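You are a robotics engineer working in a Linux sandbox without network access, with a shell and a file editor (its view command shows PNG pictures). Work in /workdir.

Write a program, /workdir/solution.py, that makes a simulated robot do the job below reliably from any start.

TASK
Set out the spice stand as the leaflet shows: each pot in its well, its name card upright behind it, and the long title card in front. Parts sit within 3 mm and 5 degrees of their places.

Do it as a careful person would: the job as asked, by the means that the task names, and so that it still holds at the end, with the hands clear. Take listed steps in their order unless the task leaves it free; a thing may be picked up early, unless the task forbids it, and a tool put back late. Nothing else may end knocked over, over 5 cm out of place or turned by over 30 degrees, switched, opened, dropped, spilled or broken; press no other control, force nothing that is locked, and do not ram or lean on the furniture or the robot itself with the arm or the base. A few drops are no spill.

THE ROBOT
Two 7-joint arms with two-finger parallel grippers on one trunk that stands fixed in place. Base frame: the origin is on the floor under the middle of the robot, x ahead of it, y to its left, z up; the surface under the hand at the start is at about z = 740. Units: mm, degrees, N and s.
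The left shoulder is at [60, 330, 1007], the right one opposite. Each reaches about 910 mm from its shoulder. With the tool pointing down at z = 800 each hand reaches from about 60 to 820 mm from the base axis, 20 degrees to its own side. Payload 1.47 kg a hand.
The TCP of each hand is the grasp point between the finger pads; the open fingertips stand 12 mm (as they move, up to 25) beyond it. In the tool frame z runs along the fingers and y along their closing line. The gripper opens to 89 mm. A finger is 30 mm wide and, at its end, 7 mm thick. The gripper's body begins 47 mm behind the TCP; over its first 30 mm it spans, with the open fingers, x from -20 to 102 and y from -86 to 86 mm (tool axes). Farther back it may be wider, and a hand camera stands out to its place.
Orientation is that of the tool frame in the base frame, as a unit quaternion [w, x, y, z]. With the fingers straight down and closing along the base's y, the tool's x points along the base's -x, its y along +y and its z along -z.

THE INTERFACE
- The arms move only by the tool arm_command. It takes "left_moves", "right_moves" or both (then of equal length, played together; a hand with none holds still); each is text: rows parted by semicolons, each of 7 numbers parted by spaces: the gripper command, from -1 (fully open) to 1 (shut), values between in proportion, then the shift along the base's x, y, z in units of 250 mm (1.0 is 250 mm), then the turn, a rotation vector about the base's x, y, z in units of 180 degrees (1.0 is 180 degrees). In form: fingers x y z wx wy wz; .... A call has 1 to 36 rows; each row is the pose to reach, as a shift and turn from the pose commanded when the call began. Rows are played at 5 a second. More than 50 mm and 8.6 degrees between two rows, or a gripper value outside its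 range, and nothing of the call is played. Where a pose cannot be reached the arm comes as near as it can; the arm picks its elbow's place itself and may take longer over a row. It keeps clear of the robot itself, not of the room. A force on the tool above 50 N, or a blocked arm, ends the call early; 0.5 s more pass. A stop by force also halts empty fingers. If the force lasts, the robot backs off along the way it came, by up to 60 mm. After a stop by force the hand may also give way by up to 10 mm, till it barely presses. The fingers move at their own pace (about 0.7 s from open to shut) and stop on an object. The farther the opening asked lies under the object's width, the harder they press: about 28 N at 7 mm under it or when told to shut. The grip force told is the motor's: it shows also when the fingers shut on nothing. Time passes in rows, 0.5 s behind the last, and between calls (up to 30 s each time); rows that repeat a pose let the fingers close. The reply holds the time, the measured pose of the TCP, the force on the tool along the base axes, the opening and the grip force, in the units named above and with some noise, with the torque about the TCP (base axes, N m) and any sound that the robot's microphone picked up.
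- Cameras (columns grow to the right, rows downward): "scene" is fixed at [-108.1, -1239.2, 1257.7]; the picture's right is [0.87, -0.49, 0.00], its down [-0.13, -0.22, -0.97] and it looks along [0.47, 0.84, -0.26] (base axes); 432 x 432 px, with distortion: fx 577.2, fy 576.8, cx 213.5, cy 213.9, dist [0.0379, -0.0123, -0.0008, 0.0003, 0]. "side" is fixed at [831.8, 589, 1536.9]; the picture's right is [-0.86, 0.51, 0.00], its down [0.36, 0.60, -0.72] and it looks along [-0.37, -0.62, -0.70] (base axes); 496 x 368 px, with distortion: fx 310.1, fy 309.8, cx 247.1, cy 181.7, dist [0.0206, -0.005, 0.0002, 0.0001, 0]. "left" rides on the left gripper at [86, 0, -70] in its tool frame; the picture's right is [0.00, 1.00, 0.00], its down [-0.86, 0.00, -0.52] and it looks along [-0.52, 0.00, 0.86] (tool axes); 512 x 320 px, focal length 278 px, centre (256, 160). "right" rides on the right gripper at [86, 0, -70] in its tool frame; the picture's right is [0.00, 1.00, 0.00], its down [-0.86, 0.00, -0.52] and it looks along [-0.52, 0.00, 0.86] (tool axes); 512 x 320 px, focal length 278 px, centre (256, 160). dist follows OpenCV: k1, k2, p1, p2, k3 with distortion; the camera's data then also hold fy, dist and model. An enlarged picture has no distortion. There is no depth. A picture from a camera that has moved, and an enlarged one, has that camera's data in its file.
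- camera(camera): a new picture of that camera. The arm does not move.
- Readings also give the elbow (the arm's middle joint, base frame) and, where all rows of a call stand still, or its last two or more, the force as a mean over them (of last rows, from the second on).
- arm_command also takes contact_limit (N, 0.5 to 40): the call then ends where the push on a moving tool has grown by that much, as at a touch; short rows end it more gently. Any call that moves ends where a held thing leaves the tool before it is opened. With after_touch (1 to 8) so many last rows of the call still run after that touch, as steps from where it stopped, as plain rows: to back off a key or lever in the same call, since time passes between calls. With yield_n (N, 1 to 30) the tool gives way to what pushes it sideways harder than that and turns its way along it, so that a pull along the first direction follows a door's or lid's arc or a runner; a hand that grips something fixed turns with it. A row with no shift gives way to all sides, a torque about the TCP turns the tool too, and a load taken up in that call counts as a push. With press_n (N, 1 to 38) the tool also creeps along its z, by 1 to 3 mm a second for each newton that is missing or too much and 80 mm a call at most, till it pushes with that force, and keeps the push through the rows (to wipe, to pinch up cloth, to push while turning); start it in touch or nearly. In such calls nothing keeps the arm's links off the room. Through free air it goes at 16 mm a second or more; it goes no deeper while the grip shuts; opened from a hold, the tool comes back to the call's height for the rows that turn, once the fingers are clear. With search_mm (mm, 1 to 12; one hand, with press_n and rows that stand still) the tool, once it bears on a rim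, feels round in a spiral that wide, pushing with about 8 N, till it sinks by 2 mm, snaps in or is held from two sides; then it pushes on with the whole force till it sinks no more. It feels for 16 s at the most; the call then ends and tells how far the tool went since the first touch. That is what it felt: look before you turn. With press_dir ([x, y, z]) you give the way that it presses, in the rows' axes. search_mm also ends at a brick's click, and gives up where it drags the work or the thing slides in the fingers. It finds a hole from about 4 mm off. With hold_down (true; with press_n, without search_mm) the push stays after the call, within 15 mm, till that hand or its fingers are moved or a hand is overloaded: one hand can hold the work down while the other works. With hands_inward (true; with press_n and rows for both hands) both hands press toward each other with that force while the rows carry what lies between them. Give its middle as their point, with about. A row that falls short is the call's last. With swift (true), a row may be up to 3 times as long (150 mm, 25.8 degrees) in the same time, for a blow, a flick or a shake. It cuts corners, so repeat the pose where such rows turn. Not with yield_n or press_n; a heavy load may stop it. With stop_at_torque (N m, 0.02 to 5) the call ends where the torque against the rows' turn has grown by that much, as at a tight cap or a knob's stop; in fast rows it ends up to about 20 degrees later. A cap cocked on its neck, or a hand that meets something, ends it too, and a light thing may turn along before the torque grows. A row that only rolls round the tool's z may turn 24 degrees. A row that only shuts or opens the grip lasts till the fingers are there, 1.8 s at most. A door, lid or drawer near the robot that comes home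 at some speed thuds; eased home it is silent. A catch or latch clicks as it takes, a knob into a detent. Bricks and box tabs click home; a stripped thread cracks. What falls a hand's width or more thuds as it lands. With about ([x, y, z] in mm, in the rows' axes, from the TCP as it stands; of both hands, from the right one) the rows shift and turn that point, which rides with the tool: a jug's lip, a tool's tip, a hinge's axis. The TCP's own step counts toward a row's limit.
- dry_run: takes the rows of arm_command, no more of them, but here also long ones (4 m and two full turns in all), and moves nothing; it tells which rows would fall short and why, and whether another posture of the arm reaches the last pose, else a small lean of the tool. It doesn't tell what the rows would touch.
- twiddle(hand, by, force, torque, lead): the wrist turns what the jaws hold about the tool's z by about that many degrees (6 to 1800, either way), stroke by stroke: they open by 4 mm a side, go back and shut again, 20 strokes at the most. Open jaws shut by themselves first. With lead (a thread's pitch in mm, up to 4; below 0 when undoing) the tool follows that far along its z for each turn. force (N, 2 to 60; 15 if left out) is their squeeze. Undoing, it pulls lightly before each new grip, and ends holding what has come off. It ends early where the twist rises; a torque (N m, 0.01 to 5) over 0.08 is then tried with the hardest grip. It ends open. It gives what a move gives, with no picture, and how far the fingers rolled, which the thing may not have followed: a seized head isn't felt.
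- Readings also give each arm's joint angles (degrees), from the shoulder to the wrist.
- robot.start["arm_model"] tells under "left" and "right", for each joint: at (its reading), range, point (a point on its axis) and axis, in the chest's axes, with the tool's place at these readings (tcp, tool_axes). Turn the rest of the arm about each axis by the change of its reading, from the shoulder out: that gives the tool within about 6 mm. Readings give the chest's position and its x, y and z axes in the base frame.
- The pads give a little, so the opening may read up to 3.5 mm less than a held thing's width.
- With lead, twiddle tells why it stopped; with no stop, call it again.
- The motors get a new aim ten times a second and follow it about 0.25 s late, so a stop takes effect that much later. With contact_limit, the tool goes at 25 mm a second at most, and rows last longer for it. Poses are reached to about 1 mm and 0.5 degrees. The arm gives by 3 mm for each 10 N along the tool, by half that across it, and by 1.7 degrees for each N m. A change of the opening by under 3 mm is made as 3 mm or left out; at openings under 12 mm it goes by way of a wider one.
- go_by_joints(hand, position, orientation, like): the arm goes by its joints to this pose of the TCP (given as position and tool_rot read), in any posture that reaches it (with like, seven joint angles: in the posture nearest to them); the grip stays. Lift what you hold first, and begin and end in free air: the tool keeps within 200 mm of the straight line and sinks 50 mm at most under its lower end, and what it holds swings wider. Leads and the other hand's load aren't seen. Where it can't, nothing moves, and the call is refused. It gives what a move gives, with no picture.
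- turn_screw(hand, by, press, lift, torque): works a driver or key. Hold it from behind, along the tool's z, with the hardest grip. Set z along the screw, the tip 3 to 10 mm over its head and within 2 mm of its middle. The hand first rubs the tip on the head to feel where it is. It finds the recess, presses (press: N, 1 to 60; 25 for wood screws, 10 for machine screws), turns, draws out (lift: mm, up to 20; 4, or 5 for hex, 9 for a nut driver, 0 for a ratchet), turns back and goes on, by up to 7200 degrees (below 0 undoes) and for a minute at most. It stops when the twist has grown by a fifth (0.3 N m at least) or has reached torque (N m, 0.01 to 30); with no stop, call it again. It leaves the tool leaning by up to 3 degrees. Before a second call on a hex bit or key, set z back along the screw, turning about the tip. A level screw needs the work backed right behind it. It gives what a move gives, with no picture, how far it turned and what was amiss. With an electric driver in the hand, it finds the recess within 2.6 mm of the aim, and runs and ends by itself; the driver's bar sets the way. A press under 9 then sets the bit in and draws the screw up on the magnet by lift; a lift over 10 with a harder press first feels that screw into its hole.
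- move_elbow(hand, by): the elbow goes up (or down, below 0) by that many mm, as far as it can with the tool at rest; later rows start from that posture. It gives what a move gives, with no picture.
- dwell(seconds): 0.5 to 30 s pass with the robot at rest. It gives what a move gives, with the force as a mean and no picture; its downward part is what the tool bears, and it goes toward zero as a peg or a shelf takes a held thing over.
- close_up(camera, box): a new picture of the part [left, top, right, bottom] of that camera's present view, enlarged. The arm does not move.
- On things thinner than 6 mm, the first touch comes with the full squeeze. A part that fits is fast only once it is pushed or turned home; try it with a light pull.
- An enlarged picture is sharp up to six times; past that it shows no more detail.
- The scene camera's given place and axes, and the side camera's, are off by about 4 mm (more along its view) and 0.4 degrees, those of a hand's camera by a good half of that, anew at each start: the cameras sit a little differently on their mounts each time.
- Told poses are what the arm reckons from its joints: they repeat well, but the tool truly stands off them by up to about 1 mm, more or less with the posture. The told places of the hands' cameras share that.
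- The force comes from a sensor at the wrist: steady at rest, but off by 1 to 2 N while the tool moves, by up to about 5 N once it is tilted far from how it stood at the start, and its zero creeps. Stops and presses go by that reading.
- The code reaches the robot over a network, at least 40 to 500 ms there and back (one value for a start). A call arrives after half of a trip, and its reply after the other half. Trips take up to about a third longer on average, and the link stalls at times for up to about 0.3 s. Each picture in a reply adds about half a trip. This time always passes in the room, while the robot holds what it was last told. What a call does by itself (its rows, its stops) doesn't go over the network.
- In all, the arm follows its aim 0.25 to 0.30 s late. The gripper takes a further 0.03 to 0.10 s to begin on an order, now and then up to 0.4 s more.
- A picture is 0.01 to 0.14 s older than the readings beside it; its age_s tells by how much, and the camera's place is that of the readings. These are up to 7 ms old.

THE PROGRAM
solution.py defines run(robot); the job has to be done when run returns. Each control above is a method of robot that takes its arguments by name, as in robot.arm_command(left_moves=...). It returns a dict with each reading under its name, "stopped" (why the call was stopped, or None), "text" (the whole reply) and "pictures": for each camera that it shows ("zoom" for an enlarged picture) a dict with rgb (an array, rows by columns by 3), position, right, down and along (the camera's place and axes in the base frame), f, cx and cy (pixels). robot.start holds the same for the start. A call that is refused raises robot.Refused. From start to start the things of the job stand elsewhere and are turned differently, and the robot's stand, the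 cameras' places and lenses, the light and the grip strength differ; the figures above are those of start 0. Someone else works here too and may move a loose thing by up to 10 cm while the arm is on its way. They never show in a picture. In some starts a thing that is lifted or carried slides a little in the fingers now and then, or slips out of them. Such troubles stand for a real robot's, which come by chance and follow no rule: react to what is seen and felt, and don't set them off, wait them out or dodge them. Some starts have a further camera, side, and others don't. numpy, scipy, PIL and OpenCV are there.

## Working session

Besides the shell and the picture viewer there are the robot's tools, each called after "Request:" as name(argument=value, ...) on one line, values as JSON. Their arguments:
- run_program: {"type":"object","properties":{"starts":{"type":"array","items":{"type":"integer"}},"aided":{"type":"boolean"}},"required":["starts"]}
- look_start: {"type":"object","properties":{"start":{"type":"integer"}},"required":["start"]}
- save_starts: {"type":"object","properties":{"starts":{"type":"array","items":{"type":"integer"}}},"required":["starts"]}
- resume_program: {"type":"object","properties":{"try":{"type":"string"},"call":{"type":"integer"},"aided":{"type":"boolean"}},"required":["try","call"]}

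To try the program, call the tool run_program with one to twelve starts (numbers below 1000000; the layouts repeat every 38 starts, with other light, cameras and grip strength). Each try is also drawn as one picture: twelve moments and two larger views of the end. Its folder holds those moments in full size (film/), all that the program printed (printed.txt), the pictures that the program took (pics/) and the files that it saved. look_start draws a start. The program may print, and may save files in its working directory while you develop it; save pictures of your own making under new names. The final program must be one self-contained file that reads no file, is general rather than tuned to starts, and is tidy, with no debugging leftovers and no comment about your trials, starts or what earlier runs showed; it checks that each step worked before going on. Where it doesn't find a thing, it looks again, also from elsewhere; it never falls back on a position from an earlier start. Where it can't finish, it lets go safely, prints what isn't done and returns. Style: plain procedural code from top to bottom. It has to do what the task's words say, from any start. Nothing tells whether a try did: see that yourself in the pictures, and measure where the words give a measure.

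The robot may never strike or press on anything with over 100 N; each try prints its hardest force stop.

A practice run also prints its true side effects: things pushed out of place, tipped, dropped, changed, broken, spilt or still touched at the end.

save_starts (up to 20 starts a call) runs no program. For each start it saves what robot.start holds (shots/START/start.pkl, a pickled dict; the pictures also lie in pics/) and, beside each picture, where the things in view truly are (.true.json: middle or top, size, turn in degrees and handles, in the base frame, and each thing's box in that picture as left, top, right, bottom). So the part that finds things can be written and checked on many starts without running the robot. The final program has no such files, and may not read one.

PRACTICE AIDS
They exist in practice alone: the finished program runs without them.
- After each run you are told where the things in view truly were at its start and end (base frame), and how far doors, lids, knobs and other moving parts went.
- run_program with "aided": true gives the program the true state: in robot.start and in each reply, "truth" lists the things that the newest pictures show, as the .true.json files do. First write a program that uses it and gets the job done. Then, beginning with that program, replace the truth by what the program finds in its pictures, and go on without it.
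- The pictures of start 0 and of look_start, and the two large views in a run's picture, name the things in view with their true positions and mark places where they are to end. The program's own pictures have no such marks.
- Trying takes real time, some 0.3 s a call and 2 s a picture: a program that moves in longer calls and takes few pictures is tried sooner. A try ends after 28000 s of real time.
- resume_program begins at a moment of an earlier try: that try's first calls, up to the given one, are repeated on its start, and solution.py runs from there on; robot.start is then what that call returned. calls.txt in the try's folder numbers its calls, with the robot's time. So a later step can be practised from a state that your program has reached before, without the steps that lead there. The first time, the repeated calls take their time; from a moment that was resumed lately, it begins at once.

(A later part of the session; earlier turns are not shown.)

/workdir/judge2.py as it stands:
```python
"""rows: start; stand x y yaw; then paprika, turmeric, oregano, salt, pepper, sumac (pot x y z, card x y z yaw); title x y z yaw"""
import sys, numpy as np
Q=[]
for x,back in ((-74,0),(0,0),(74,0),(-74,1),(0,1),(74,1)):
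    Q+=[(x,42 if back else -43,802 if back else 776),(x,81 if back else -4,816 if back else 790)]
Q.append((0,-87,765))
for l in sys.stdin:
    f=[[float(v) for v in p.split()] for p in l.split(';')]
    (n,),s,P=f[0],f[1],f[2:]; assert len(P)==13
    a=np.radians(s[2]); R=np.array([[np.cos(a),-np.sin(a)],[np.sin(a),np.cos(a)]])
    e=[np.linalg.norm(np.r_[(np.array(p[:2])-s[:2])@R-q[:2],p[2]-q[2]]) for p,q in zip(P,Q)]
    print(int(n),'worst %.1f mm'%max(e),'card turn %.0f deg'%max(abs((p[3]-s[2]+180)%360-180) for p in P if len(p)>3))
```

Request:
run_program(starts=[448,449,450,451,452,453,454,455,456,457,458,459], aided=false)

```text
start 448: the program ran to its end; ended at 695 s after 331 calls; force stops 0; side effects: none; picture: runs/080_start448/film.png
truly, at the start (base frame, mm): spice stand middle [666.0, -27.0, 768.0], turned -97.0 degrees; paprika pot middle [665.0, 178.0, 771.0], turned -88.0 degrees; paprika name card middle [735.0, -357.0, 785.0], turned -91.0 degrees; turmeric pot middle [582.0, 257.0, 771.0], turned -88.0 degrees; turmeric name card middle [737.0, -213.0, 785.0], turned -91.0 degrees; oregano pot middle [745.0, 182.0, 771.0], turned -88.0 degrees; oregano name card middle [657.0, -212.0, 785.0], turned -91.0 degrees; salt pot middle [648.0, 260.0, 771.0], turned 127.0 degrees; salt name card middle [655.0, -356.0, 785.0], turned -91.0 degrees; pepper pot middle [579.0, 189.0, 771.0], turned 114.0 degrees; pepper name card middle [736.0, -285.0, 785.0], turned -91.0 degrees; sumac pot middle [742.0, 264.0, 771.0], turned -88.0 degrees; sumac name card middle [656.0, -284.0, 785.0], turned -91.0 degrees; long title card middle [576.0, -283.0, 771.0], turned -91.0 degrees; red lead middle [606.0, -560.0, 743.0];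 blue lead middle [606.0, -710.0, 743.0]
truly, at the end (base frame, mm): spice stand middle [629.0, -25.0, 768.0], turned -97.0 degrees; paprika pot middle [595.0, 54.0, 776.0], turned -94.0 degrees; paprika name card middle [633.0, 49.0, 790.0], turned -97.0 degrees; turmeric pot middle [586.0, -20.0, 776.0], turned -115.0 degrees; turmeric name card middle [625.0, -24.0, 790.0], turned -97.0 degrees; oregano pot middle [577.0, -93.0, 776.0], turned -104.0 degrees; oregano name card middle [616.0, -98.0, 790.0], turned -97.0 degrees; salt pot middle [680.0, 44.0, 802.0], turned 121.0 degrees; salt name card middle [718.0, 39.0, 816.0], turned -97.0 degrees; pepper pot middle [670.0, -30.0, 802.0], turned 86.0 degrees; pepper name card middle [709.0, -34.0, 816.0], turned -97.0 degrees; sumac pot middle [661.0, -103.0, 802.0], turned -145.0 degrees; sumac name card middle [700.0, -108.0, 816.0], turned -97.0 degrees; long title card middle [542.0, -14.0, 765.0], turned -97.0 degrees; red lead middle [606.0, -560.0, 743.0]; red plug middle [715.0, -523.0, 747.0], turned -90.0 degrees
Trouble: the paprika card slipped out of the fingers.
Trouble: the turmeric card slipped out of the fingers.
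The spice stand is set out.

start 449: the program ran to its end; ended at 566 s after 292 calls; force stops 0; side effects: none; picture: runs/080_start449/film.png
truly, at the start (base frame, mm): spice stand middle [685.0, -76.0, 768.0], turned -92.0 degrees; paprika pot middle [682.0, 118.0, 771.0], turned -89.0 degrees; paprika name card middle [737.0, -429.0, 785.0], turned -101.0 degrees; turmeric pot middle [600.0, 198.0, 771.0], turned -89.0 degrees; turmeric name card middle [765.0, -287.0, 785.0], turned -101.0 degrees; oregano pot middle [762.0, 119.0, 771.0], turned -89.0 degrees; oregano name card middle [687.0, -272.0, 785.0], turned -101.0 degrees; salt pot middle [680.0, 200.0, 771.0], turned -89.0 degrees; salt name card middle [658.0, -413.0, 785.0], turned -101.0 degrees; pepper pot middle [602.0, 116.0, 771.0], turned -89.0 degrees; pepper name card middle [751.0, -358.0, 785.0], turned -101.0 degrees; sumac pot middle [751.0, 190.0, 771.0], turned 47.0 degrees; sumac name card middle [673.0, -342.0, 785.0], turned -101.0 degrees; long title card middle [594.0, -326.0, 771.0], turned -101.0 degrees; grey pot board middle [681.0, 159.0, 746.0], turned -89.0 degrees; red lead middle [606.0, -610.0, 743.0]
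truly, at the end (base frame, mm): spice stand middle [649.0, -73.0, 768.0], turned -91.0 degrees; paprika pot middle [607.0, 2.0, 776.0], turned -97.0 degrees; paprika name card middle [646.0, 0.0, 790.0], turned -91.0 degrees; turmeric pot middle [605.0, -72.0, 776.0], turned -109.0 degrees; turmeric name card middle [645.0, -73.0, 790.0], turned -91.0 degrees; oregano pot middle [603.0, -145.0, 776.0], turned -102.0 degrees; oregano name card middle [642.0, -145.0, 790.0], turned -92.0 degrees; salt pot middle [692.0, -1.0, 802.0], turned -96.0 degrees; salt name card middle [731.0, -2.0, 816.0], turned -91.0 degrees; pepper pot middle [690.0, -74.0, 802.0], turned -109.0 degrees; pepper name card middle [729.0, -75.0, 816.0], turned -92.0 degrees; sumac pot middle [688.0, -148.0, 802.0], turned -6.0 degrees; sumac name card middle [727.0, -148.0, 816.0], turned -91.0 degrees; long title card middle [561.0, -71.0, 765.0], turned -92.0 degrees; red lead middle [606.0, -610.0, 743.0]; grey card board middle [672.0, -342.0, 752.0], turned -101.0 degrees
The spice stand is set out.

start 450: the program ran to its end; ended at 640 s after 293 calls; force stops 0; side effects: none; picture: runs/080_start450/film.png
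truly, at the start (base frame, mm): spice stand middle [646.0, 117.0, 768.0], turned -93.0 degrees; paprika pot middle [663.0, 305.0, 771.0], turned -84.0 degrees; paprika name card middle [759.0, -216.0, 785.0], turned -95.0 degrees; turmeric pot middle [575.0, 378.0, 771.0], turned -84.0 degrees; turmeric name card middle [773.0, -73.0, 785.0], turned -95.0 degrees; oregano pot middle [743.0, 313.0, 771.0], turned -84.0 degrees; oregano name card middle [693.0, -66.0, 785.0], turned -95.0 degrees; salt pot middle [655.0, 386.0, 771.0], turned -84.0 degrees; salt name card middle [680.0, -209.0, 785.0], turned -95.0 degrees; pepper pot middle [584.0, 296.0, 771.0], turned -84.0 degrees; pepper name card middle [766.0, -145.0, 785.0], turned -95.0 degrees; sumac pot middle [743.0, 399.0, 771.0], turned 39.0 degrees; sumac name card middle [686.0, -137.0, 785.0], turned -95.0 degrees; long title card middle [607.0, -130.0, 771.0], turned -95.0 degrees; blue lead middle [606.0, -560.0, 743.0]; grey pot board middle [659.0, 346.0, 746.0], turned -84.0 degrees
truly, at the end (base frame, mm): spice stand middle [608.0, 116.0, 768.0], turned -94.0 degrees; paprika pot middle [569.0, 192.0, 776.0], turned -96.0 degrees; paprika name card middle [609.0, 189.0, 790.0], turned -94.0 degrees; turmeric pot middle [564.0, 119.0, 776.0], turned -108.0 degrees; turmeric name card middle [603.0, 116.0, 790.0], turned -94.0 degrees; oregano pot middle [558.0, 46.0, 776.0], turned -120.0 degrees; oregano name card middle [598.0, 44.0, 790.0], turned -94.0 degrees; salt pot middle [654.0, 186.0, 802.0], turned -97.0 degrees; salt name card middle [693.0, 183.0, 816.0], turned -94.0 degrees; pepper pot middle [648.0, 113.0, 802.0], turned -98.0 degrees; pepper name card middle [688.0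, 110.0, 816.0], turned -94.0 degrees; sumac pot middle [643.0, 39.0, 802.0], turned 5.0 degrees; sumac name card middle [683.0, 37.0, 816.0], turned -94.0 degrees; long title card middle [521.0, 123.0, 765.0], turned -94.0 degrees; red lead middle [606.0, -410.0, 743.0]; blue lead middle [606.0, -560.0, 743.0]
The spice stand is set out.

start 451: the program ran to its end; ended at 558 s after 289 calls; force stops 0; side effects: none; picture: runs/080_start451/film.png
truly, at the start (base frame, mm): spice stand middle [669.0, 69.0, 768.0], turned -91.0 degrees; paprika pot middle [676.0, 268.0, 771.0], turned -82.0 degrees; paprika name card middle [773.0, -264.0, 785.0], turned -83.0 degrees; turmeric pot middle [585.0, 337.0, 771.0], turned -82.0 degrees; turmeric name card middle [756.0, -121.0, 785.0], turned -83.0 degrees; oregano pot middle [768.0, 267.0, 771.0], turned 34.0 degrees; oregano name card middle [676.0, -130.0, 785.0], turned -83.0 degrees; salt pot middle [664.0, 349.0, 771.0], turned -82.0 degrees; salt name card middle [693.0, -273.0, 785.0], turned -83.0 degrees; pepper pot middle [581.0, 250.0, 771.0], turned -89.0 degrees; pepper name card middle [764.0, -192.0, 785.0], turned -83.0 degrees; sumac pot middle [761.0, 375.0, 771.0], turned -103.0 degrees; sumac name card middle [685.0, -202.0, 785.0], turned -83.0 degrees; long title card middle [605.0, -211.0, 771.0], turned -83.0 degrees; grey pot board middle [670.0, 308.0, 746.0], turned -82.0 degrees; blue lead middle [606.0, -610.0, 743.0]
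truly, at the end (base frame, mm): spice stand middle [630.0, 66.0, 768.0], turned -91.0 degrees; paprika pot middle [588.0, 140.0, 776.0], turned -91.0 degrees; paprika name card middle [627.0, 139.0, 790.0], turned -91.0 degrees; turmeric pot middle [586.0, 67.0, 776.0], turned -113.0 degrees; turmeric name card middle [626.0, 66.0, 790.0], turned -91.0 degrees; oregano pot middle [585.0, -7.0, 776.0], turned 32.0 degrees; oregano name card middle [624.0, -7.0, 790.0], turned -91.0 degrees; salt pot middle [673.0, 139.0, 802.0], turned -102.0 degrees; salt name card middle [712.0, 137.0, 816.0], turned -91.0 degrees; pepper pot middle [671.0, 65.0, 802.0], turned -111.0 degrees; pepper name card middle [711.0, 64.0, 816.0], turned -91.0 degrees; sumac pot middle [669.0, -9.0, 802.0], turned -135.0 degrees; sumac name card middle [709.0, -9.0, 816.0], turned -91.0 degrees; long title card middle [543.0, 68.0, 765.0], turned -91.0 degrees; red lead middle [606.0, -460.0, 743.0]; blue lead middle [606.0, -610.0, 743.0]
The spice stand is set out.

start 452: the program ran to its end; ended at 580 s after 272 calls; force stops 0; side effects: none; picture: runs/080_start452/film.png
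truly, at the start (base frame, mm): spice stand middle [595.0, 58.0, 768.0], turned -94.0 degrees; paprika pot middle [623.0, 259.0, 771.0], turned -102.0 degrees; paprika name card middle [705.0, -268.0, 785.0], turned -91.0 degrees; turmeric pot middle [562.0, 355.0, 771.0], turned -102.0 degrees; turmeric name card middle [708.0, -124.0, 785.0], turned -91.0 degrees; oregano pot middle [713.0, 232.0, 771.0], turned -168.0 degrees; oregano name card middle [628.0, -122.0, 785.0], turned -91.0 degrees; salt pot middle [651.0, 328.0, 771.0], turned 13.0 degrees; salt name card middle [625.0, -266.0, 785.0], turned -91.0 degrees; pepper pot middle [543.0, 265.0, 771.0], turned -31.0 degrees; pepper name card middle [707.0, -196.0, 785.0], turned -91.0 degrees; sumac pot middle [718.0, 323.0, 771.0], turned -102.0 degrees; sumac name card middle [627.0, -194.0, 785.0], turned -91.0 degrees; long title card middle [547.0, -193.0, 771.0], turned -91.0 degrees; grey card board middle [627.0, -194.0, 752.0], turned -91.0 degrees
truly, at the end (base frame, mm): spice stand middle [595.0, 58.0, 768.0], turned -94.0 degrees; paprika pot middle [556.0, 135.0, 776.0], turned -116.0 degrees; paprika name card middle [595.0, 132.0, 790.0], turned -94.0 degrees; turmeric pot middle [552.0, 61.0, 776.0], turned -136.0 degrees; turmeric name card middle [591.0, 59.0, 790.0], turned -94.0 degrees; oregano pot middle [547.0, -13.0, 776.0], turned -172.0 degrees; oregano name card middle [586.0, -15.0, 790.0], turned -94.0 degrees; salt pot middle [641.0, 130.0, 802.0], turned 19.0 degrees; salt name card middle [680.0, 128.0, 816.0], turned -94.0 degrees; pepper pot middle [636.0, 55.0, 802.0], turned -44.0 degrees; pepper name card middle [676.0, 54.0, 816.0], turned -93.0 degrees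; sumac pot middle [632.0, -18.0, 802.0], turned -136.0 degrees; sumac name card middle [671.0, -20.0, 816.0], turned -94.0 degrees; long title card middle [508.0, 64.0, 765.0], turned -93.0 degrees; red lead middle [556.0, -460.0, 743.0]; red plug middle [665.0, -498.0, 747.0], turned -90.0 degrees
The spice stand is set out.

start 453: the program ran to its end; ended at 515 s after 282 calls; force stops 0; side effects: none; picture: runs/080_start453/film.png
truly, at the start (base frame, mm): spice stand middle [618.0, 67.0, 768.0], turned -85.0 degrees; paprika pot middle [652.0, 271.0, 771.0], turned 165.0 degrees; paprika name card middle [725.0, -268.0, 785.0], turned -85.0 degrees; turmeric pot middle [561.0, 358.0, 771.0], turned -86.0 degrees; turmeric name card middle [714.0, -125.0, 785.0], turned -85.0 degrees; oregano pot middle [726.0, 287.0, 771.0], turned -86.0 degrees; oregano name card middle [634.0, -131.0, 785.0], turned -85.0 degrees; salt pot middle [645.0, 356.0, 771.0], turned -56.0 degrees; salt name card middle [646.0, -275.0, 785.0], turned -85.0 degrees; pepper pot middle [567.0, 276.0, 771.0], turned -86.0 degrees; pepper name card middle [720.0, -196.0, 785.0], turned -85.0 degrees; sumac pot middle [721.0, 369.0, 771.0], turned -86.0 degrees; sumac name card middle [640.0, -203.0, 785.0], turned -85.0 degrees; long title card middle [560.0, -209.0, 771.0], turned -85.0 degrees; grey pot board middle [644.0, 323.0, 746.0], turned -86.0 degrees; blue lead middle [556.0, -610.0, 743.0]
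truly, at the end (base frame, mm): spice stand middle [582.0, 69.0, 768.0], turned -85.0 degrees; paprika pot middle [533.0, 138.0, 776.0], turned 150.0 degrees; paprika name card middle [572.0, 142.0, 790.0], turned -85.0 degrees; turmeric pot middle [540.0, 65.0, 776.0], turned -121.0 degrees; turmeric name card middle [578.0, 68.0, 790.0], turned -85.0 degrees; oregano pot middle [546.0, -9.0, 776.0], turned -111.0 degrees; oregano name card middle [584.0, -6.0, 790.0], turned -85.0 degrees; salt pot middle [618.0, 146.0, 802.0], turned -71.0 degrees; salt name card middle [656.0, 150.0, 816.0], turned -85.0 degrees; pepper pot middle [624.0, 72.0, 802.0], turned -101.0 degrees; pepper name card middle [663.0, 76.0, 816.0], turned -85.0 degrees; sumac pot middle [630.0, -1.0, 802.0], turned -121.0 degrees; sumac name card middle [670.0, 1.0, 816.0], turned -85.0 degrees; long title card middle [496.0, 61.0, 765.0], turned -86.0 degrees; red lead middle [556.0, -460.0, 743.0]; red plug middle [665.0, -498.0, 747.0], turned -90.0 degrees
The spice stand is set out.

start 454: the program ran to its end; ended at 547 s after 290 calls; force stops 0; side effects: none; picture: runs/080_start454/film.png
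truly, at the start (base frame, mm): spice stand middle [692.0, -81.0, 768.0], turned -92.0 degrees; paprika pot middle [673.0, 135.0, 771.0], turned 114.0 degrees; paprika name card middle [743.0, -446.0, 785.0], turned -96.0 degrees; turmeric pot middle [608.0, 204.0, 771.0], turned -89.0 degrees; turmeric name card middle [758.0, -303.0, 785.0], turned -96.0 degrees; oregano pot middle [769.0, 124.0, 771.0], turned -89.0 degrees; oregano name card middle [678.0, -295.0, 785.0], turned -96.0 degrees; salt pot middle [672.0, 208.0, 771.0], turned 0.0 degrees; salt name card middle [664.0, -438.0, 785.0], turned -96.0 degrees; pepper pot middle [609.0, 122.0, 771.0], turned -89.0 degrees; pepper name card middle [751.0, -374.0, 785.0], turned -96.0 degrees; sumac pot middle [759.0, 190.0, 771.0], turned 175.0 degrees; sumac name card middle [671.0, -366.0, 785.0], turned -96.0 degrees; long title card middle [592.0, -358.0, 771.0], turned -96.0 degrees; red lead middle [606.0, -610.0, 743.0]; blue lead middle [606.0, -760.0, 743.0]
truly, at the end (base frame, mm): spice stand middle [658.0, -77.0, 768.0], turned -91.0 degrees; paprika pot middle [615.0, -3.0, 776.0], turned 88.0 degrees; paprika name card middle [654.0, -4.0, 790.0], turned -90.0 degrees; turmeric pot middle [614.0, -77.0, 776.0], turned -120.0 degrees; turmeric name card middle [654.0, -77.0, 790.0], turned -90.0 degrees; oregano pot middle [613.0, -150.0, 776.0], turned -92.0 degrees; oregano name card middle [653.0, -150.0, 790.0], turned -91.0 degrees; salt pot middle [699.0, -4.0, 802.0], turned -10.0 degrees; salt name card middle [739.0, -5.0, 816.0], turned -90.0 degrees; pepper pot middle [699.0, -78.0, 802.0], turned -139.0 degrees; pepper name card middle [738.0, -78.0, 816.0], turned -91.0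 degrees; sumac pot middle [698.0, -151.0, 802.0], turned 113.0 degrees; sumac name card middle [738.0, -151.0, 816.0], turned -91.0 degrees; long title card middle [571.0, -77.0, 765.0], turned -91.0 degrees; red lead middle [606.0, -610.0, 743.0]; grey card board middle [671.0, -366.0, 752.0], turned -96.0 degrees
The spice stand is set out.

start 455: the program ran to its end; ended at 551 s after 278 calls; force stops 0; side effects: none; picture: runs/080_start455/film.png
truly, at the start (base frame, mm): spice stand middle [660.0, -32.0, 768.0], turned -96.0 degrees; paprika pot middle [662.0, 166.0, 771.0], turned -89.0 degrees; paprika name card middle [750.0, -359.0, 785.0], turned -90.0 degrees; turmeric pot middle [572.0, 230.0, 771.0], turned 37.0 degrees; turmeric name card middle [749.0, -215.0, 785.0], turned -90.0 degrees; oregano pot middle [742.0, 168.0, 771.0], turned -89.0 degrees; oregano name card middle [669.0, -216.0, 785.0], turned -90.0 degrees; salt pot middle [660.0, 248.0, 771.0], turned -89.0 degrees; salt name card middle [670.0, -360.0, 785.0], turned -90.0 degrees; pepper pot middle [582.0, 164.0, 771.0], turned -89.0 degrees; pepper name card middle [749.0, -287.0, 785.0], turned -90.0 degrees; sumac pot middle [730.0, 247.0, 771.0], turned -74.0 degrees; sumac name card middle [669.0, -288.0, 785.0], turned -90.0 degrees; long title card middle [589.0, -288.0, 771.0], turned -90.0 degrees; red lead middle [606.0, -560.0, 743.0]; blue lead middle [606.0, -710.0, 743.0]
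truly, at the end (base frame, mm): spice stand middle [623.0, -31.0, 768.0], turned -96.0 degrees; paprika pot middle [587.0, 46.0, 776.0], turned -93.0 degrees; paprika name card middle [626.0, 43.0, 790.0], turned -96.0 degrees; turmeric pot middle [581.0, -27.0, 776.0], turned 10.0 degrees; turmeric name card middle [619.0, -31.0, 790.0], turned -96.0 degrees; oregano pot middle [572.0, -100.0, 776.0], turned -112.0 degrees; oregano name card middle [611.0, -104.0, 790.0], turned -96.0 degrees; salt pot middle [673.0, 38.0, 802.0], turned -94.0 degrees; salt name card middle [710.0, 35.0, 816.0], turned -96.0 degrees; pepper pot middle [664.0, -35.0, 802.0], turned -133.0 degrees; pepper name card middle [704.0, -40.0, 816.0], turned -96.0 degrees; sumac pot middle [657.0, -109.0, 802.0], turned -140.0 degrees; sumac name card middle [696.0, -113.0, 816.0], turned -96.0 degrees; long title card middle [537.0, -22.0, 765.0], turned -96.0 degrees; red lead middle [606.0, -560.0, 743.0]; red plug middle [715.0, -523.0, 747.0], turned -90.0 degrees
The spice stand is set out.

start 456: the program ran to its end; ended at 521 s after 277 calls; force stops 0; side effects: none; picture: runs/080_start456/film.png
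truly, at the start (base frame, mm): spice stand middle [627.0, 5.0, 768.0], turned -86.0 degrees; paprika pot middle [646.0, 225.0, 771.0], turned -83.0 degrees; paprika name card middle [704.0, -343.0, 785.0], turned -94.0 degrees; turmeric pot middle [556.0, 296.0, 771.0], turned -83.0 degrees; turmeric name card middle [713.0, -199.0, 785.0], turned -94.0 degrees; oregano pot middle [725.0, 235.0, 771.0], turned -83.0 degrees; oregano name card middle [633.0, -194.0, 785.0], turned -94.0 degrees; salt pot middle [619.0, 306.0, 771.0], turned -83.0 degrees; salt name card middle [624.0, -338.0, 785.0], turned -94.0 degrees; pepper pot middle [566.0, 215.0, 771.0], turned -83.0 degrees; pepper name card middle [708.0, -271.0, 785.0], turned -94.0 degrees; sumac pot middle [715.0, 316.0, 771.0], turned -83.0 degrees; sumac name card middle [629.0, -266.0, 785.0], turned -94.0 degrees; long title card middle [549.0, -261.0, 771.0], turned -94.0 degrees; blue lead middle [556.0, -660.0, 743.0]; red lead middle [556.0, -510.0, 743.0]
truly, at the end (base frame, mm): spice stand middle [592.0, 5.0, 768.0], turned -87.0 degrees; paprika pot middle [544.0, 75.0, 776.0], turned -99.0 degrees; paprika name card middle [583.0, 78.0, 790.0], turned -87.0 degrees; turmeric pot middle [549.0, 2.0, 776.0], turned -109.0 degrees; turmeric name card middle [587.0, 5.0, 790.0], turned -87.0 degrees; oregano pot middle [553.0, -72.0, 776.0], turned -110.0 degrees; oregano name card middle [592.0, -70.0, 790.0], turned -87.0 degrees; salt pot middle [630.0, 81.0, 802.0], turned -90.0 degrees; salt name card middle [668.0, 83.0, 816.0], turned -87.0 degrees; pepper pot middle [633.0, 7.0, 802.0], turned -99.0 degrees; pepper name card middle [672.0, 10.0, 816.0], turned -87.0 degrees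; sumac pot middle [637.0, -67.0, 802.0], turned -140.0 degrees; sumac name card middle [677.0, -65.0, 816.0], turned -87.0 degrees; long title card middle [505.0, -1.0, 765.0], turned -87.0 degrees; red lead middle [556.0, -510.0, 743.0]; red plug middle [665.0, -473.0, 747.0], turned -90.0 degrees
The spice stand is set out.

start 457: the program ran to its end; ended at 695 s after 359 calls; force stops 0; side effects: none; picture: runs/080_start457/film.png
truly, at the start (base frame, mm): spice stand middle [682.0, 75.0, 768.0], turned -91.0 degrees; paprika pot middle [698.0, 262.0, 771.0], turned -89.0 degrees; paprika name card middle [770.0, -283.0, 785.0], turned -86.0 degrees; turmeric pot middle [616.0, 342.0, 771.0], turned -89.0 degrees; turmeric name card middle [761.0, -140.0, 785.0], turned -86.0 degrees; oregano pot middle [781.0, 257.0, 771.0], turned -99.0 degrees; oregano name card middle [681.0, -145.0, 785.0], turned -86.0 degrees; salt pot middle [696.0, 344.0, 771.0], turned -89.0 degrees; salt name card middle [690.0, -289.0, 785.0], turned -86.0 degrees; pepper pot middle [618.0, 261.0, 771.0], turned -89.0 degrees; pepper name card middle [766.0, -212.0, 785.0], turned -86.0 degrees; sumac pot middle [776.0, 345.0, 771.0], turned -89.0 degrees; sumac name card middle [686.0, -217.0, 785.0], turned -86.0 degrees; long title card middle [606.0, -222.0, 771.0], turned -86.0 degrees; blue lead middle [606.0, -610.0, 743.0]; yellow lead middle [606.0, -760.0, 743.0]
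truly, at the end (base frame, mm): spice stand middle [646.0, 73.0, 768.0], turned -91.0 degrees; paprika pot middle [603.0, 148.0, 776.0], turned -88.0 degrees; paprika name card middle [643.0, 146.0, 790.0], turned -91.0 degrees; turmeric pot middle [602.0, 74.0, 776.0], turned -117.0 degrees; turmeric name card middle [642.0, 73.0, 790.0], turned -91.0 degrees; oregano pot middle [601.0, 1.0, 776.0], turned -114.0 degrees; oregano name card middle [640.0, 1.0, 790.0], turned -91.0 degrees; salt pot middle [688.0, 146.0, 802.0], turned -105.0 degrees; salt name card middle [728.0, 145.0, 816.0], turned -91.0 degrees; pepper pot middle [687.0, 73.0, 802.0], turned -101.0 degrees; pepper name card middle [727.0, 71.0, 816.0], turned -91.0 degrees; sumac pot middle [686.0, -1.0, 802.0], turned -101.0 degrees; sumac name card middle [725.0, -1.0, 816.0], turned -91.0 degrees; long title card middle [559.0, 75.0, 765.0], turned -91.0 degrees; red lead middle [606.0, -460.0, 743.0]; blue lead middle [606.0, -610.0, 743.0]
The spice stand is set out.

start 458: the program ran to its end; ended at 613 s after 322 calls; force stops 0; side effects: none; picture: runs/080_start458/film.png
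truly, at the start (base frame, mm): spice stand middle [615.0, 116.0, 768.0], turned -89.0 degrees; paprika pot middle [628.0, 319.0, 771.0], turned -78.0 degrees; paprika name card middle [690.0, -209.0, 785.0], turned -95.0 degrees; turmeric pot middle [519.0, 392.0, 771.0], turned -169.0 degrees; turmeric name card middle [702.0, -65.0, 785.0], turned -95.0 degrees; oregano pot middle [706.0, 336.0, 771.0], turned -78.0 degrees; oregano name card middle [622.0, -59.0, 785.0], turned -95.0 degrees; salt pot middle [597.0, 404.0, 771.0], turned 160.0 degrees; salt name card middle [610.0, -203.0, 785.0], turned -95.0 degrees; pepper pot middle [550.0, 302.0, 771.0], turned -78.0 degrees; pepper name card middle [696.0, -137.0, 785.0], turned -95.0 degrees; sumac pot middle [701.0, 416.0, 771.0], turned -77.0 degrees; sumac name card middle [616.0, -131.0, 785.0], turned -95.0 degrees; long title card middle [536.0, -124.0, 771.0], turned -95.0 degrees; grey card board middle [616.0, -131.0, 752.0], turned -95.0 degrees; grey pot board middle [619.0, 359.0, 746.0], turned -78.0 degrees
truly, at the end (base frame, mm): spice stand middle [581.0, 112.0, 768.0], turned -90.0 degrees; paprika pot middle [538.0, 186.0, 776.0], turned -98.0 degrees; paprika name card middle [575.0, 186.0, 790.0], turned -90.0 degrees; turmeric pot middle [538.0, 112.0, 776.0], turned 155.0 degrees; turmeric name card middle [576.0, 112.0, 790.0], turned -90.0 degrees; oregano pot middle [537.0, 38.0, 776.0], turned -107.0 degrees; oregano name card middle [577.0, 38.0, 790.0], turned -90.0 degrees; salt pot middle [623.0, 186.0, 802.0], turned 130.0 degrees; salt name card middle [662.0, 185.0, 816.0], turned -90.0 degrees; pepper pot middle [622.0, 112.0, 802.0], turned -88.0 degrees; pepper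 name card middle [662.0, 112.0, 816.0], turned -90.0 degrees; sumac pot middle [622.0, 38.0, 802.0], turned -117.0 degrees; sumac name card middle [662.0, 38.0, 816.0], turned -90.0 degrees; long title card middle [494.0, 112.0, 765.0], turned -90.0 degrees; red lead middle [556.0, -410.0, 743.0]; blue lead middle [556.0, -560.0, 743.0]
Trouble: the pepper pot slipped out of the fingers.
Trouble: the paprika card slipped out of the fingers.
The spice stand is set out.

start 459: the program ran to its end; ended at 523 s after 287 calls; force stops 0; side effects: none; picture: runs/080_start459/film.png
truly, at the start (base frame, mm): spice stand middle [665.0, -48.0, 768.0], turned -87.0 degrees; paprika pot middle [684.0, 160.0, 771.0], turned 70.0 degrees; paprika name card middle [754.0, -381.0, 785.0], turned -84.0 degrees; turmeric pot middle [610.0, 225.0, 771.0], turned -85.0 degrees; turmeric name card middle [740.0, -238.0, 785.0], turned -84.0 degrees; oregano pot middle [777.0, 158.0, 771.0], turned -85.0 degrees; oregano name card middle [660.0, -246.0, 785.0], turned -84.0 degrees; salt pot middle [681.0, 240.0, 771.0], turned 82.0 degrees; salt name card middle [674.0, -389.0, 785.0], turned -84.0 degrees; pepper pot middle [617.0, 143.0, 771.0], turned -85.0 degrees; pepper name card middle [747.0, -309.0, 785.0], turned -84.0 degrees; sumac pot middle [769.0, 240.0, 771.0], turned -85.0 degrees; sumac name card middle [667.0, -317.0, 785.0], turned -84.0 degrees; long title card middle [588.0, -325.0, 771.0], turned -84.0 degrees; red lead middle [606.0, -560.0, 743.0]; blue lead middle [606.0, -710.0, 743.0]
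truly, at the end (base frame, mm): spice stand middle [627.0, -47.0, 768.0], turned -86.0 degrees; paprika pot middle [578.0, 23.0, 776.0], turned 55.0 degrees; paprika name card middle [618.0, 25.0, 790.0], turned -86.0 degrees; turmeric pot middle [584.0, -50.0, 776.0], turned -111.0 degrees; turmeric name card middle [623.0, -48.0, 790.0], turned -86.0 degrees; oregano pot middle [588.0, -124.0, 776.0], turned -92.0 degrees; oregano name card middle [627.0, -120.0, 790.0], turned -86.0 degrees; salt pot middle [663.0, 29.0, 802.0], turned 67.0 degrees; salt name card middle [702.0, 30.0, 816.0], turned -86.0 degrees; pepper pot middle [668.0, -45.0, 802.0], turned -121.0 degrees; pepper name card middle [707.0, -42.0, 816.0], turned -86.0 degrees; sumac pot middle [673.0, -118.0, 802.0], turned -151.0 degrees; sumac name card middle [712.0, -115.0, 816.0], turned -86.0 degrees; long title card middle [540.0, -54.0, 765.0], turned -86.0 degrees; red lead middle [606.0, -560.0, 743.0]; red plug middle [715.0, -523.0, 747.0], turned -90.0 degrees
The spice stand is set out.
```

```bash
cd /workdir && python3 judge2.py <<'E'
448;629 -25 -97;595 54 776;633 49 790 -97;586 -20 776;625 -24 790 -97;577 -93 776;616 -98 790 -97;680 44 802;718 39 816 -97;670 -30 802;709 -34 816 -97;661 -103 802;700 -108 816 -97;542 -14 765 -97
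449;649 -73 -91;607 2 776;646 0 790 -91;605 -72 776;645 -73 790 -91;603 -145 776;642 -145 790 -92;692 -1 802;731 -2 816 -91;690 -74 802;729 -75 816 -92;688 -148 802;727 -148 816 -91;561 -71 765 -92
450;608 116 -94;569 192 776;609 189 790 -94;564 119 776;603 116 790 -94;558 46 776;598 44 790 -94;654 186 802;693 183 816 -94;648 113 802;688 110 816 -94;643 39 802;683 37 816 -94;521 123 765 -94
451;630 66 -91;588 140 776;627 139 790 -91;586 67 776;626 66 790 -91;585 -7 776;624 -7 790 -91;673 139 802;712 137 816 -91;671 65 802;711 64 816 -91;669 -9 802;709 -9 816 -91;543 68 765 -91
452;595 58 -94;556 135 776;595 132 790 -94;552 61 776;591 59 790 -94;547 -13 776;586 -15 790 -94;641 130 802;680 128 816 -94;636 55 802;676 54 816 -93;632 -18 802;671 -20 816 -94;508 64 765 -93
453;582 69 -85;533 138 776;572 142 790 -85;540 65 776;578 68 790 -85;546 -9 776;584 -6 790 -85;618 146 802;656 150 816 -85;624 72 802;663 76 816 -85;630 -1 802;670 1 816 -85;496 61 765 -86
454;658 -77 -91;615 -3 776;654 -4 790 -90;614 -77 776;654 -77 790 -90;613 -150 776;653 -150 790 -91;699 -4 802;739 -5 816 -90;699 -78 802;738 -78 816 -91;698 -151 802;738 -151 816 -91;571 -77 765 -91
455;623 -31 -96;587 46 776;626 43 790 -96;581 -27 776;619 -31 790 -96;572 -100 776;611 -104 790 -96;673 38 802;710 35 816 -96;664 -35 802;704 -40 816 -96;657 -109 802;696 -113 816 -96;537 -22 765 -96
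456;592 5 -87;544 75 776;583 78 790 -87;549 2 776;587 5 790 -87;553 -72 776;592 -70 790 -87;630 81 802;668 83 816 -87;633 7 802;672 10 816 -87;637 -67 802;677 -65 816 -87;505 -1 765 -87
457;646 73 -91;603 148 776;643 146 790 -91;602 74 776;642 73 790 -91;601 1 776;640 1 790 -91;688 146 802;728 145 816 -91;687 73 802;727 71 816 -91;686 -1 802;725 -1 816 -91;559 75 765 -91
458;581 112 -90;538 186 776;575 186 790 -90;538 112 776;576 112 790 -90;537 38 776;577 38 790 -90;623 186 802;662 185 816 -90;622 112 802;662 112 816 -90;622 38 802;662 38 816 -90;494 112 765 -90
459;627 -47 -86;578 23 776;618 25 790 -86;584 -50 776;623 -48 790 -86;588 -124 776;627 -120 790 -86;663 29 802;702 30 816 -86;668 -45 802;707 -42 816 -86;673 -118 802;712 -115 816 -86;540 -54 765 -86
E
cmp solution.py final_4.py && echo same; cat runs/080_start448/printed.txt runs/080_start458/printed.txt
```

```text
448 worst 1.1 mm card turn 0 deg
449 worst 2.6 mm card turn 1 deg
450 worst 2.1 mm card turn 0 deg
451 worst 1.7 mm card turn 0 deg
452 worst 2.1 mm card turn 1 deg
453 worst 1.6 mm card turn 1 deg
454 worst 2.3 mm card turn 1 deg
455 worst 1.6 mm card turn 0 deg
456 worst 2.0 mm card turn 0 deg
457 worst 2.0 mm card turn 0 deg
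458 worst 2.0 mm card turn 0 deg
459 worst 2.6 mm card turn 0 deg
same
Trouble: the paprika card slipped out of the fingers.
Trouble: the turmeric card slipped out of the fingers.
The spice stand is set out.
Trouble: the pepper pot slipped out of the fingers.
Trouble: the paprika card slipped out of the fingers.
The spice stand is set out.
```

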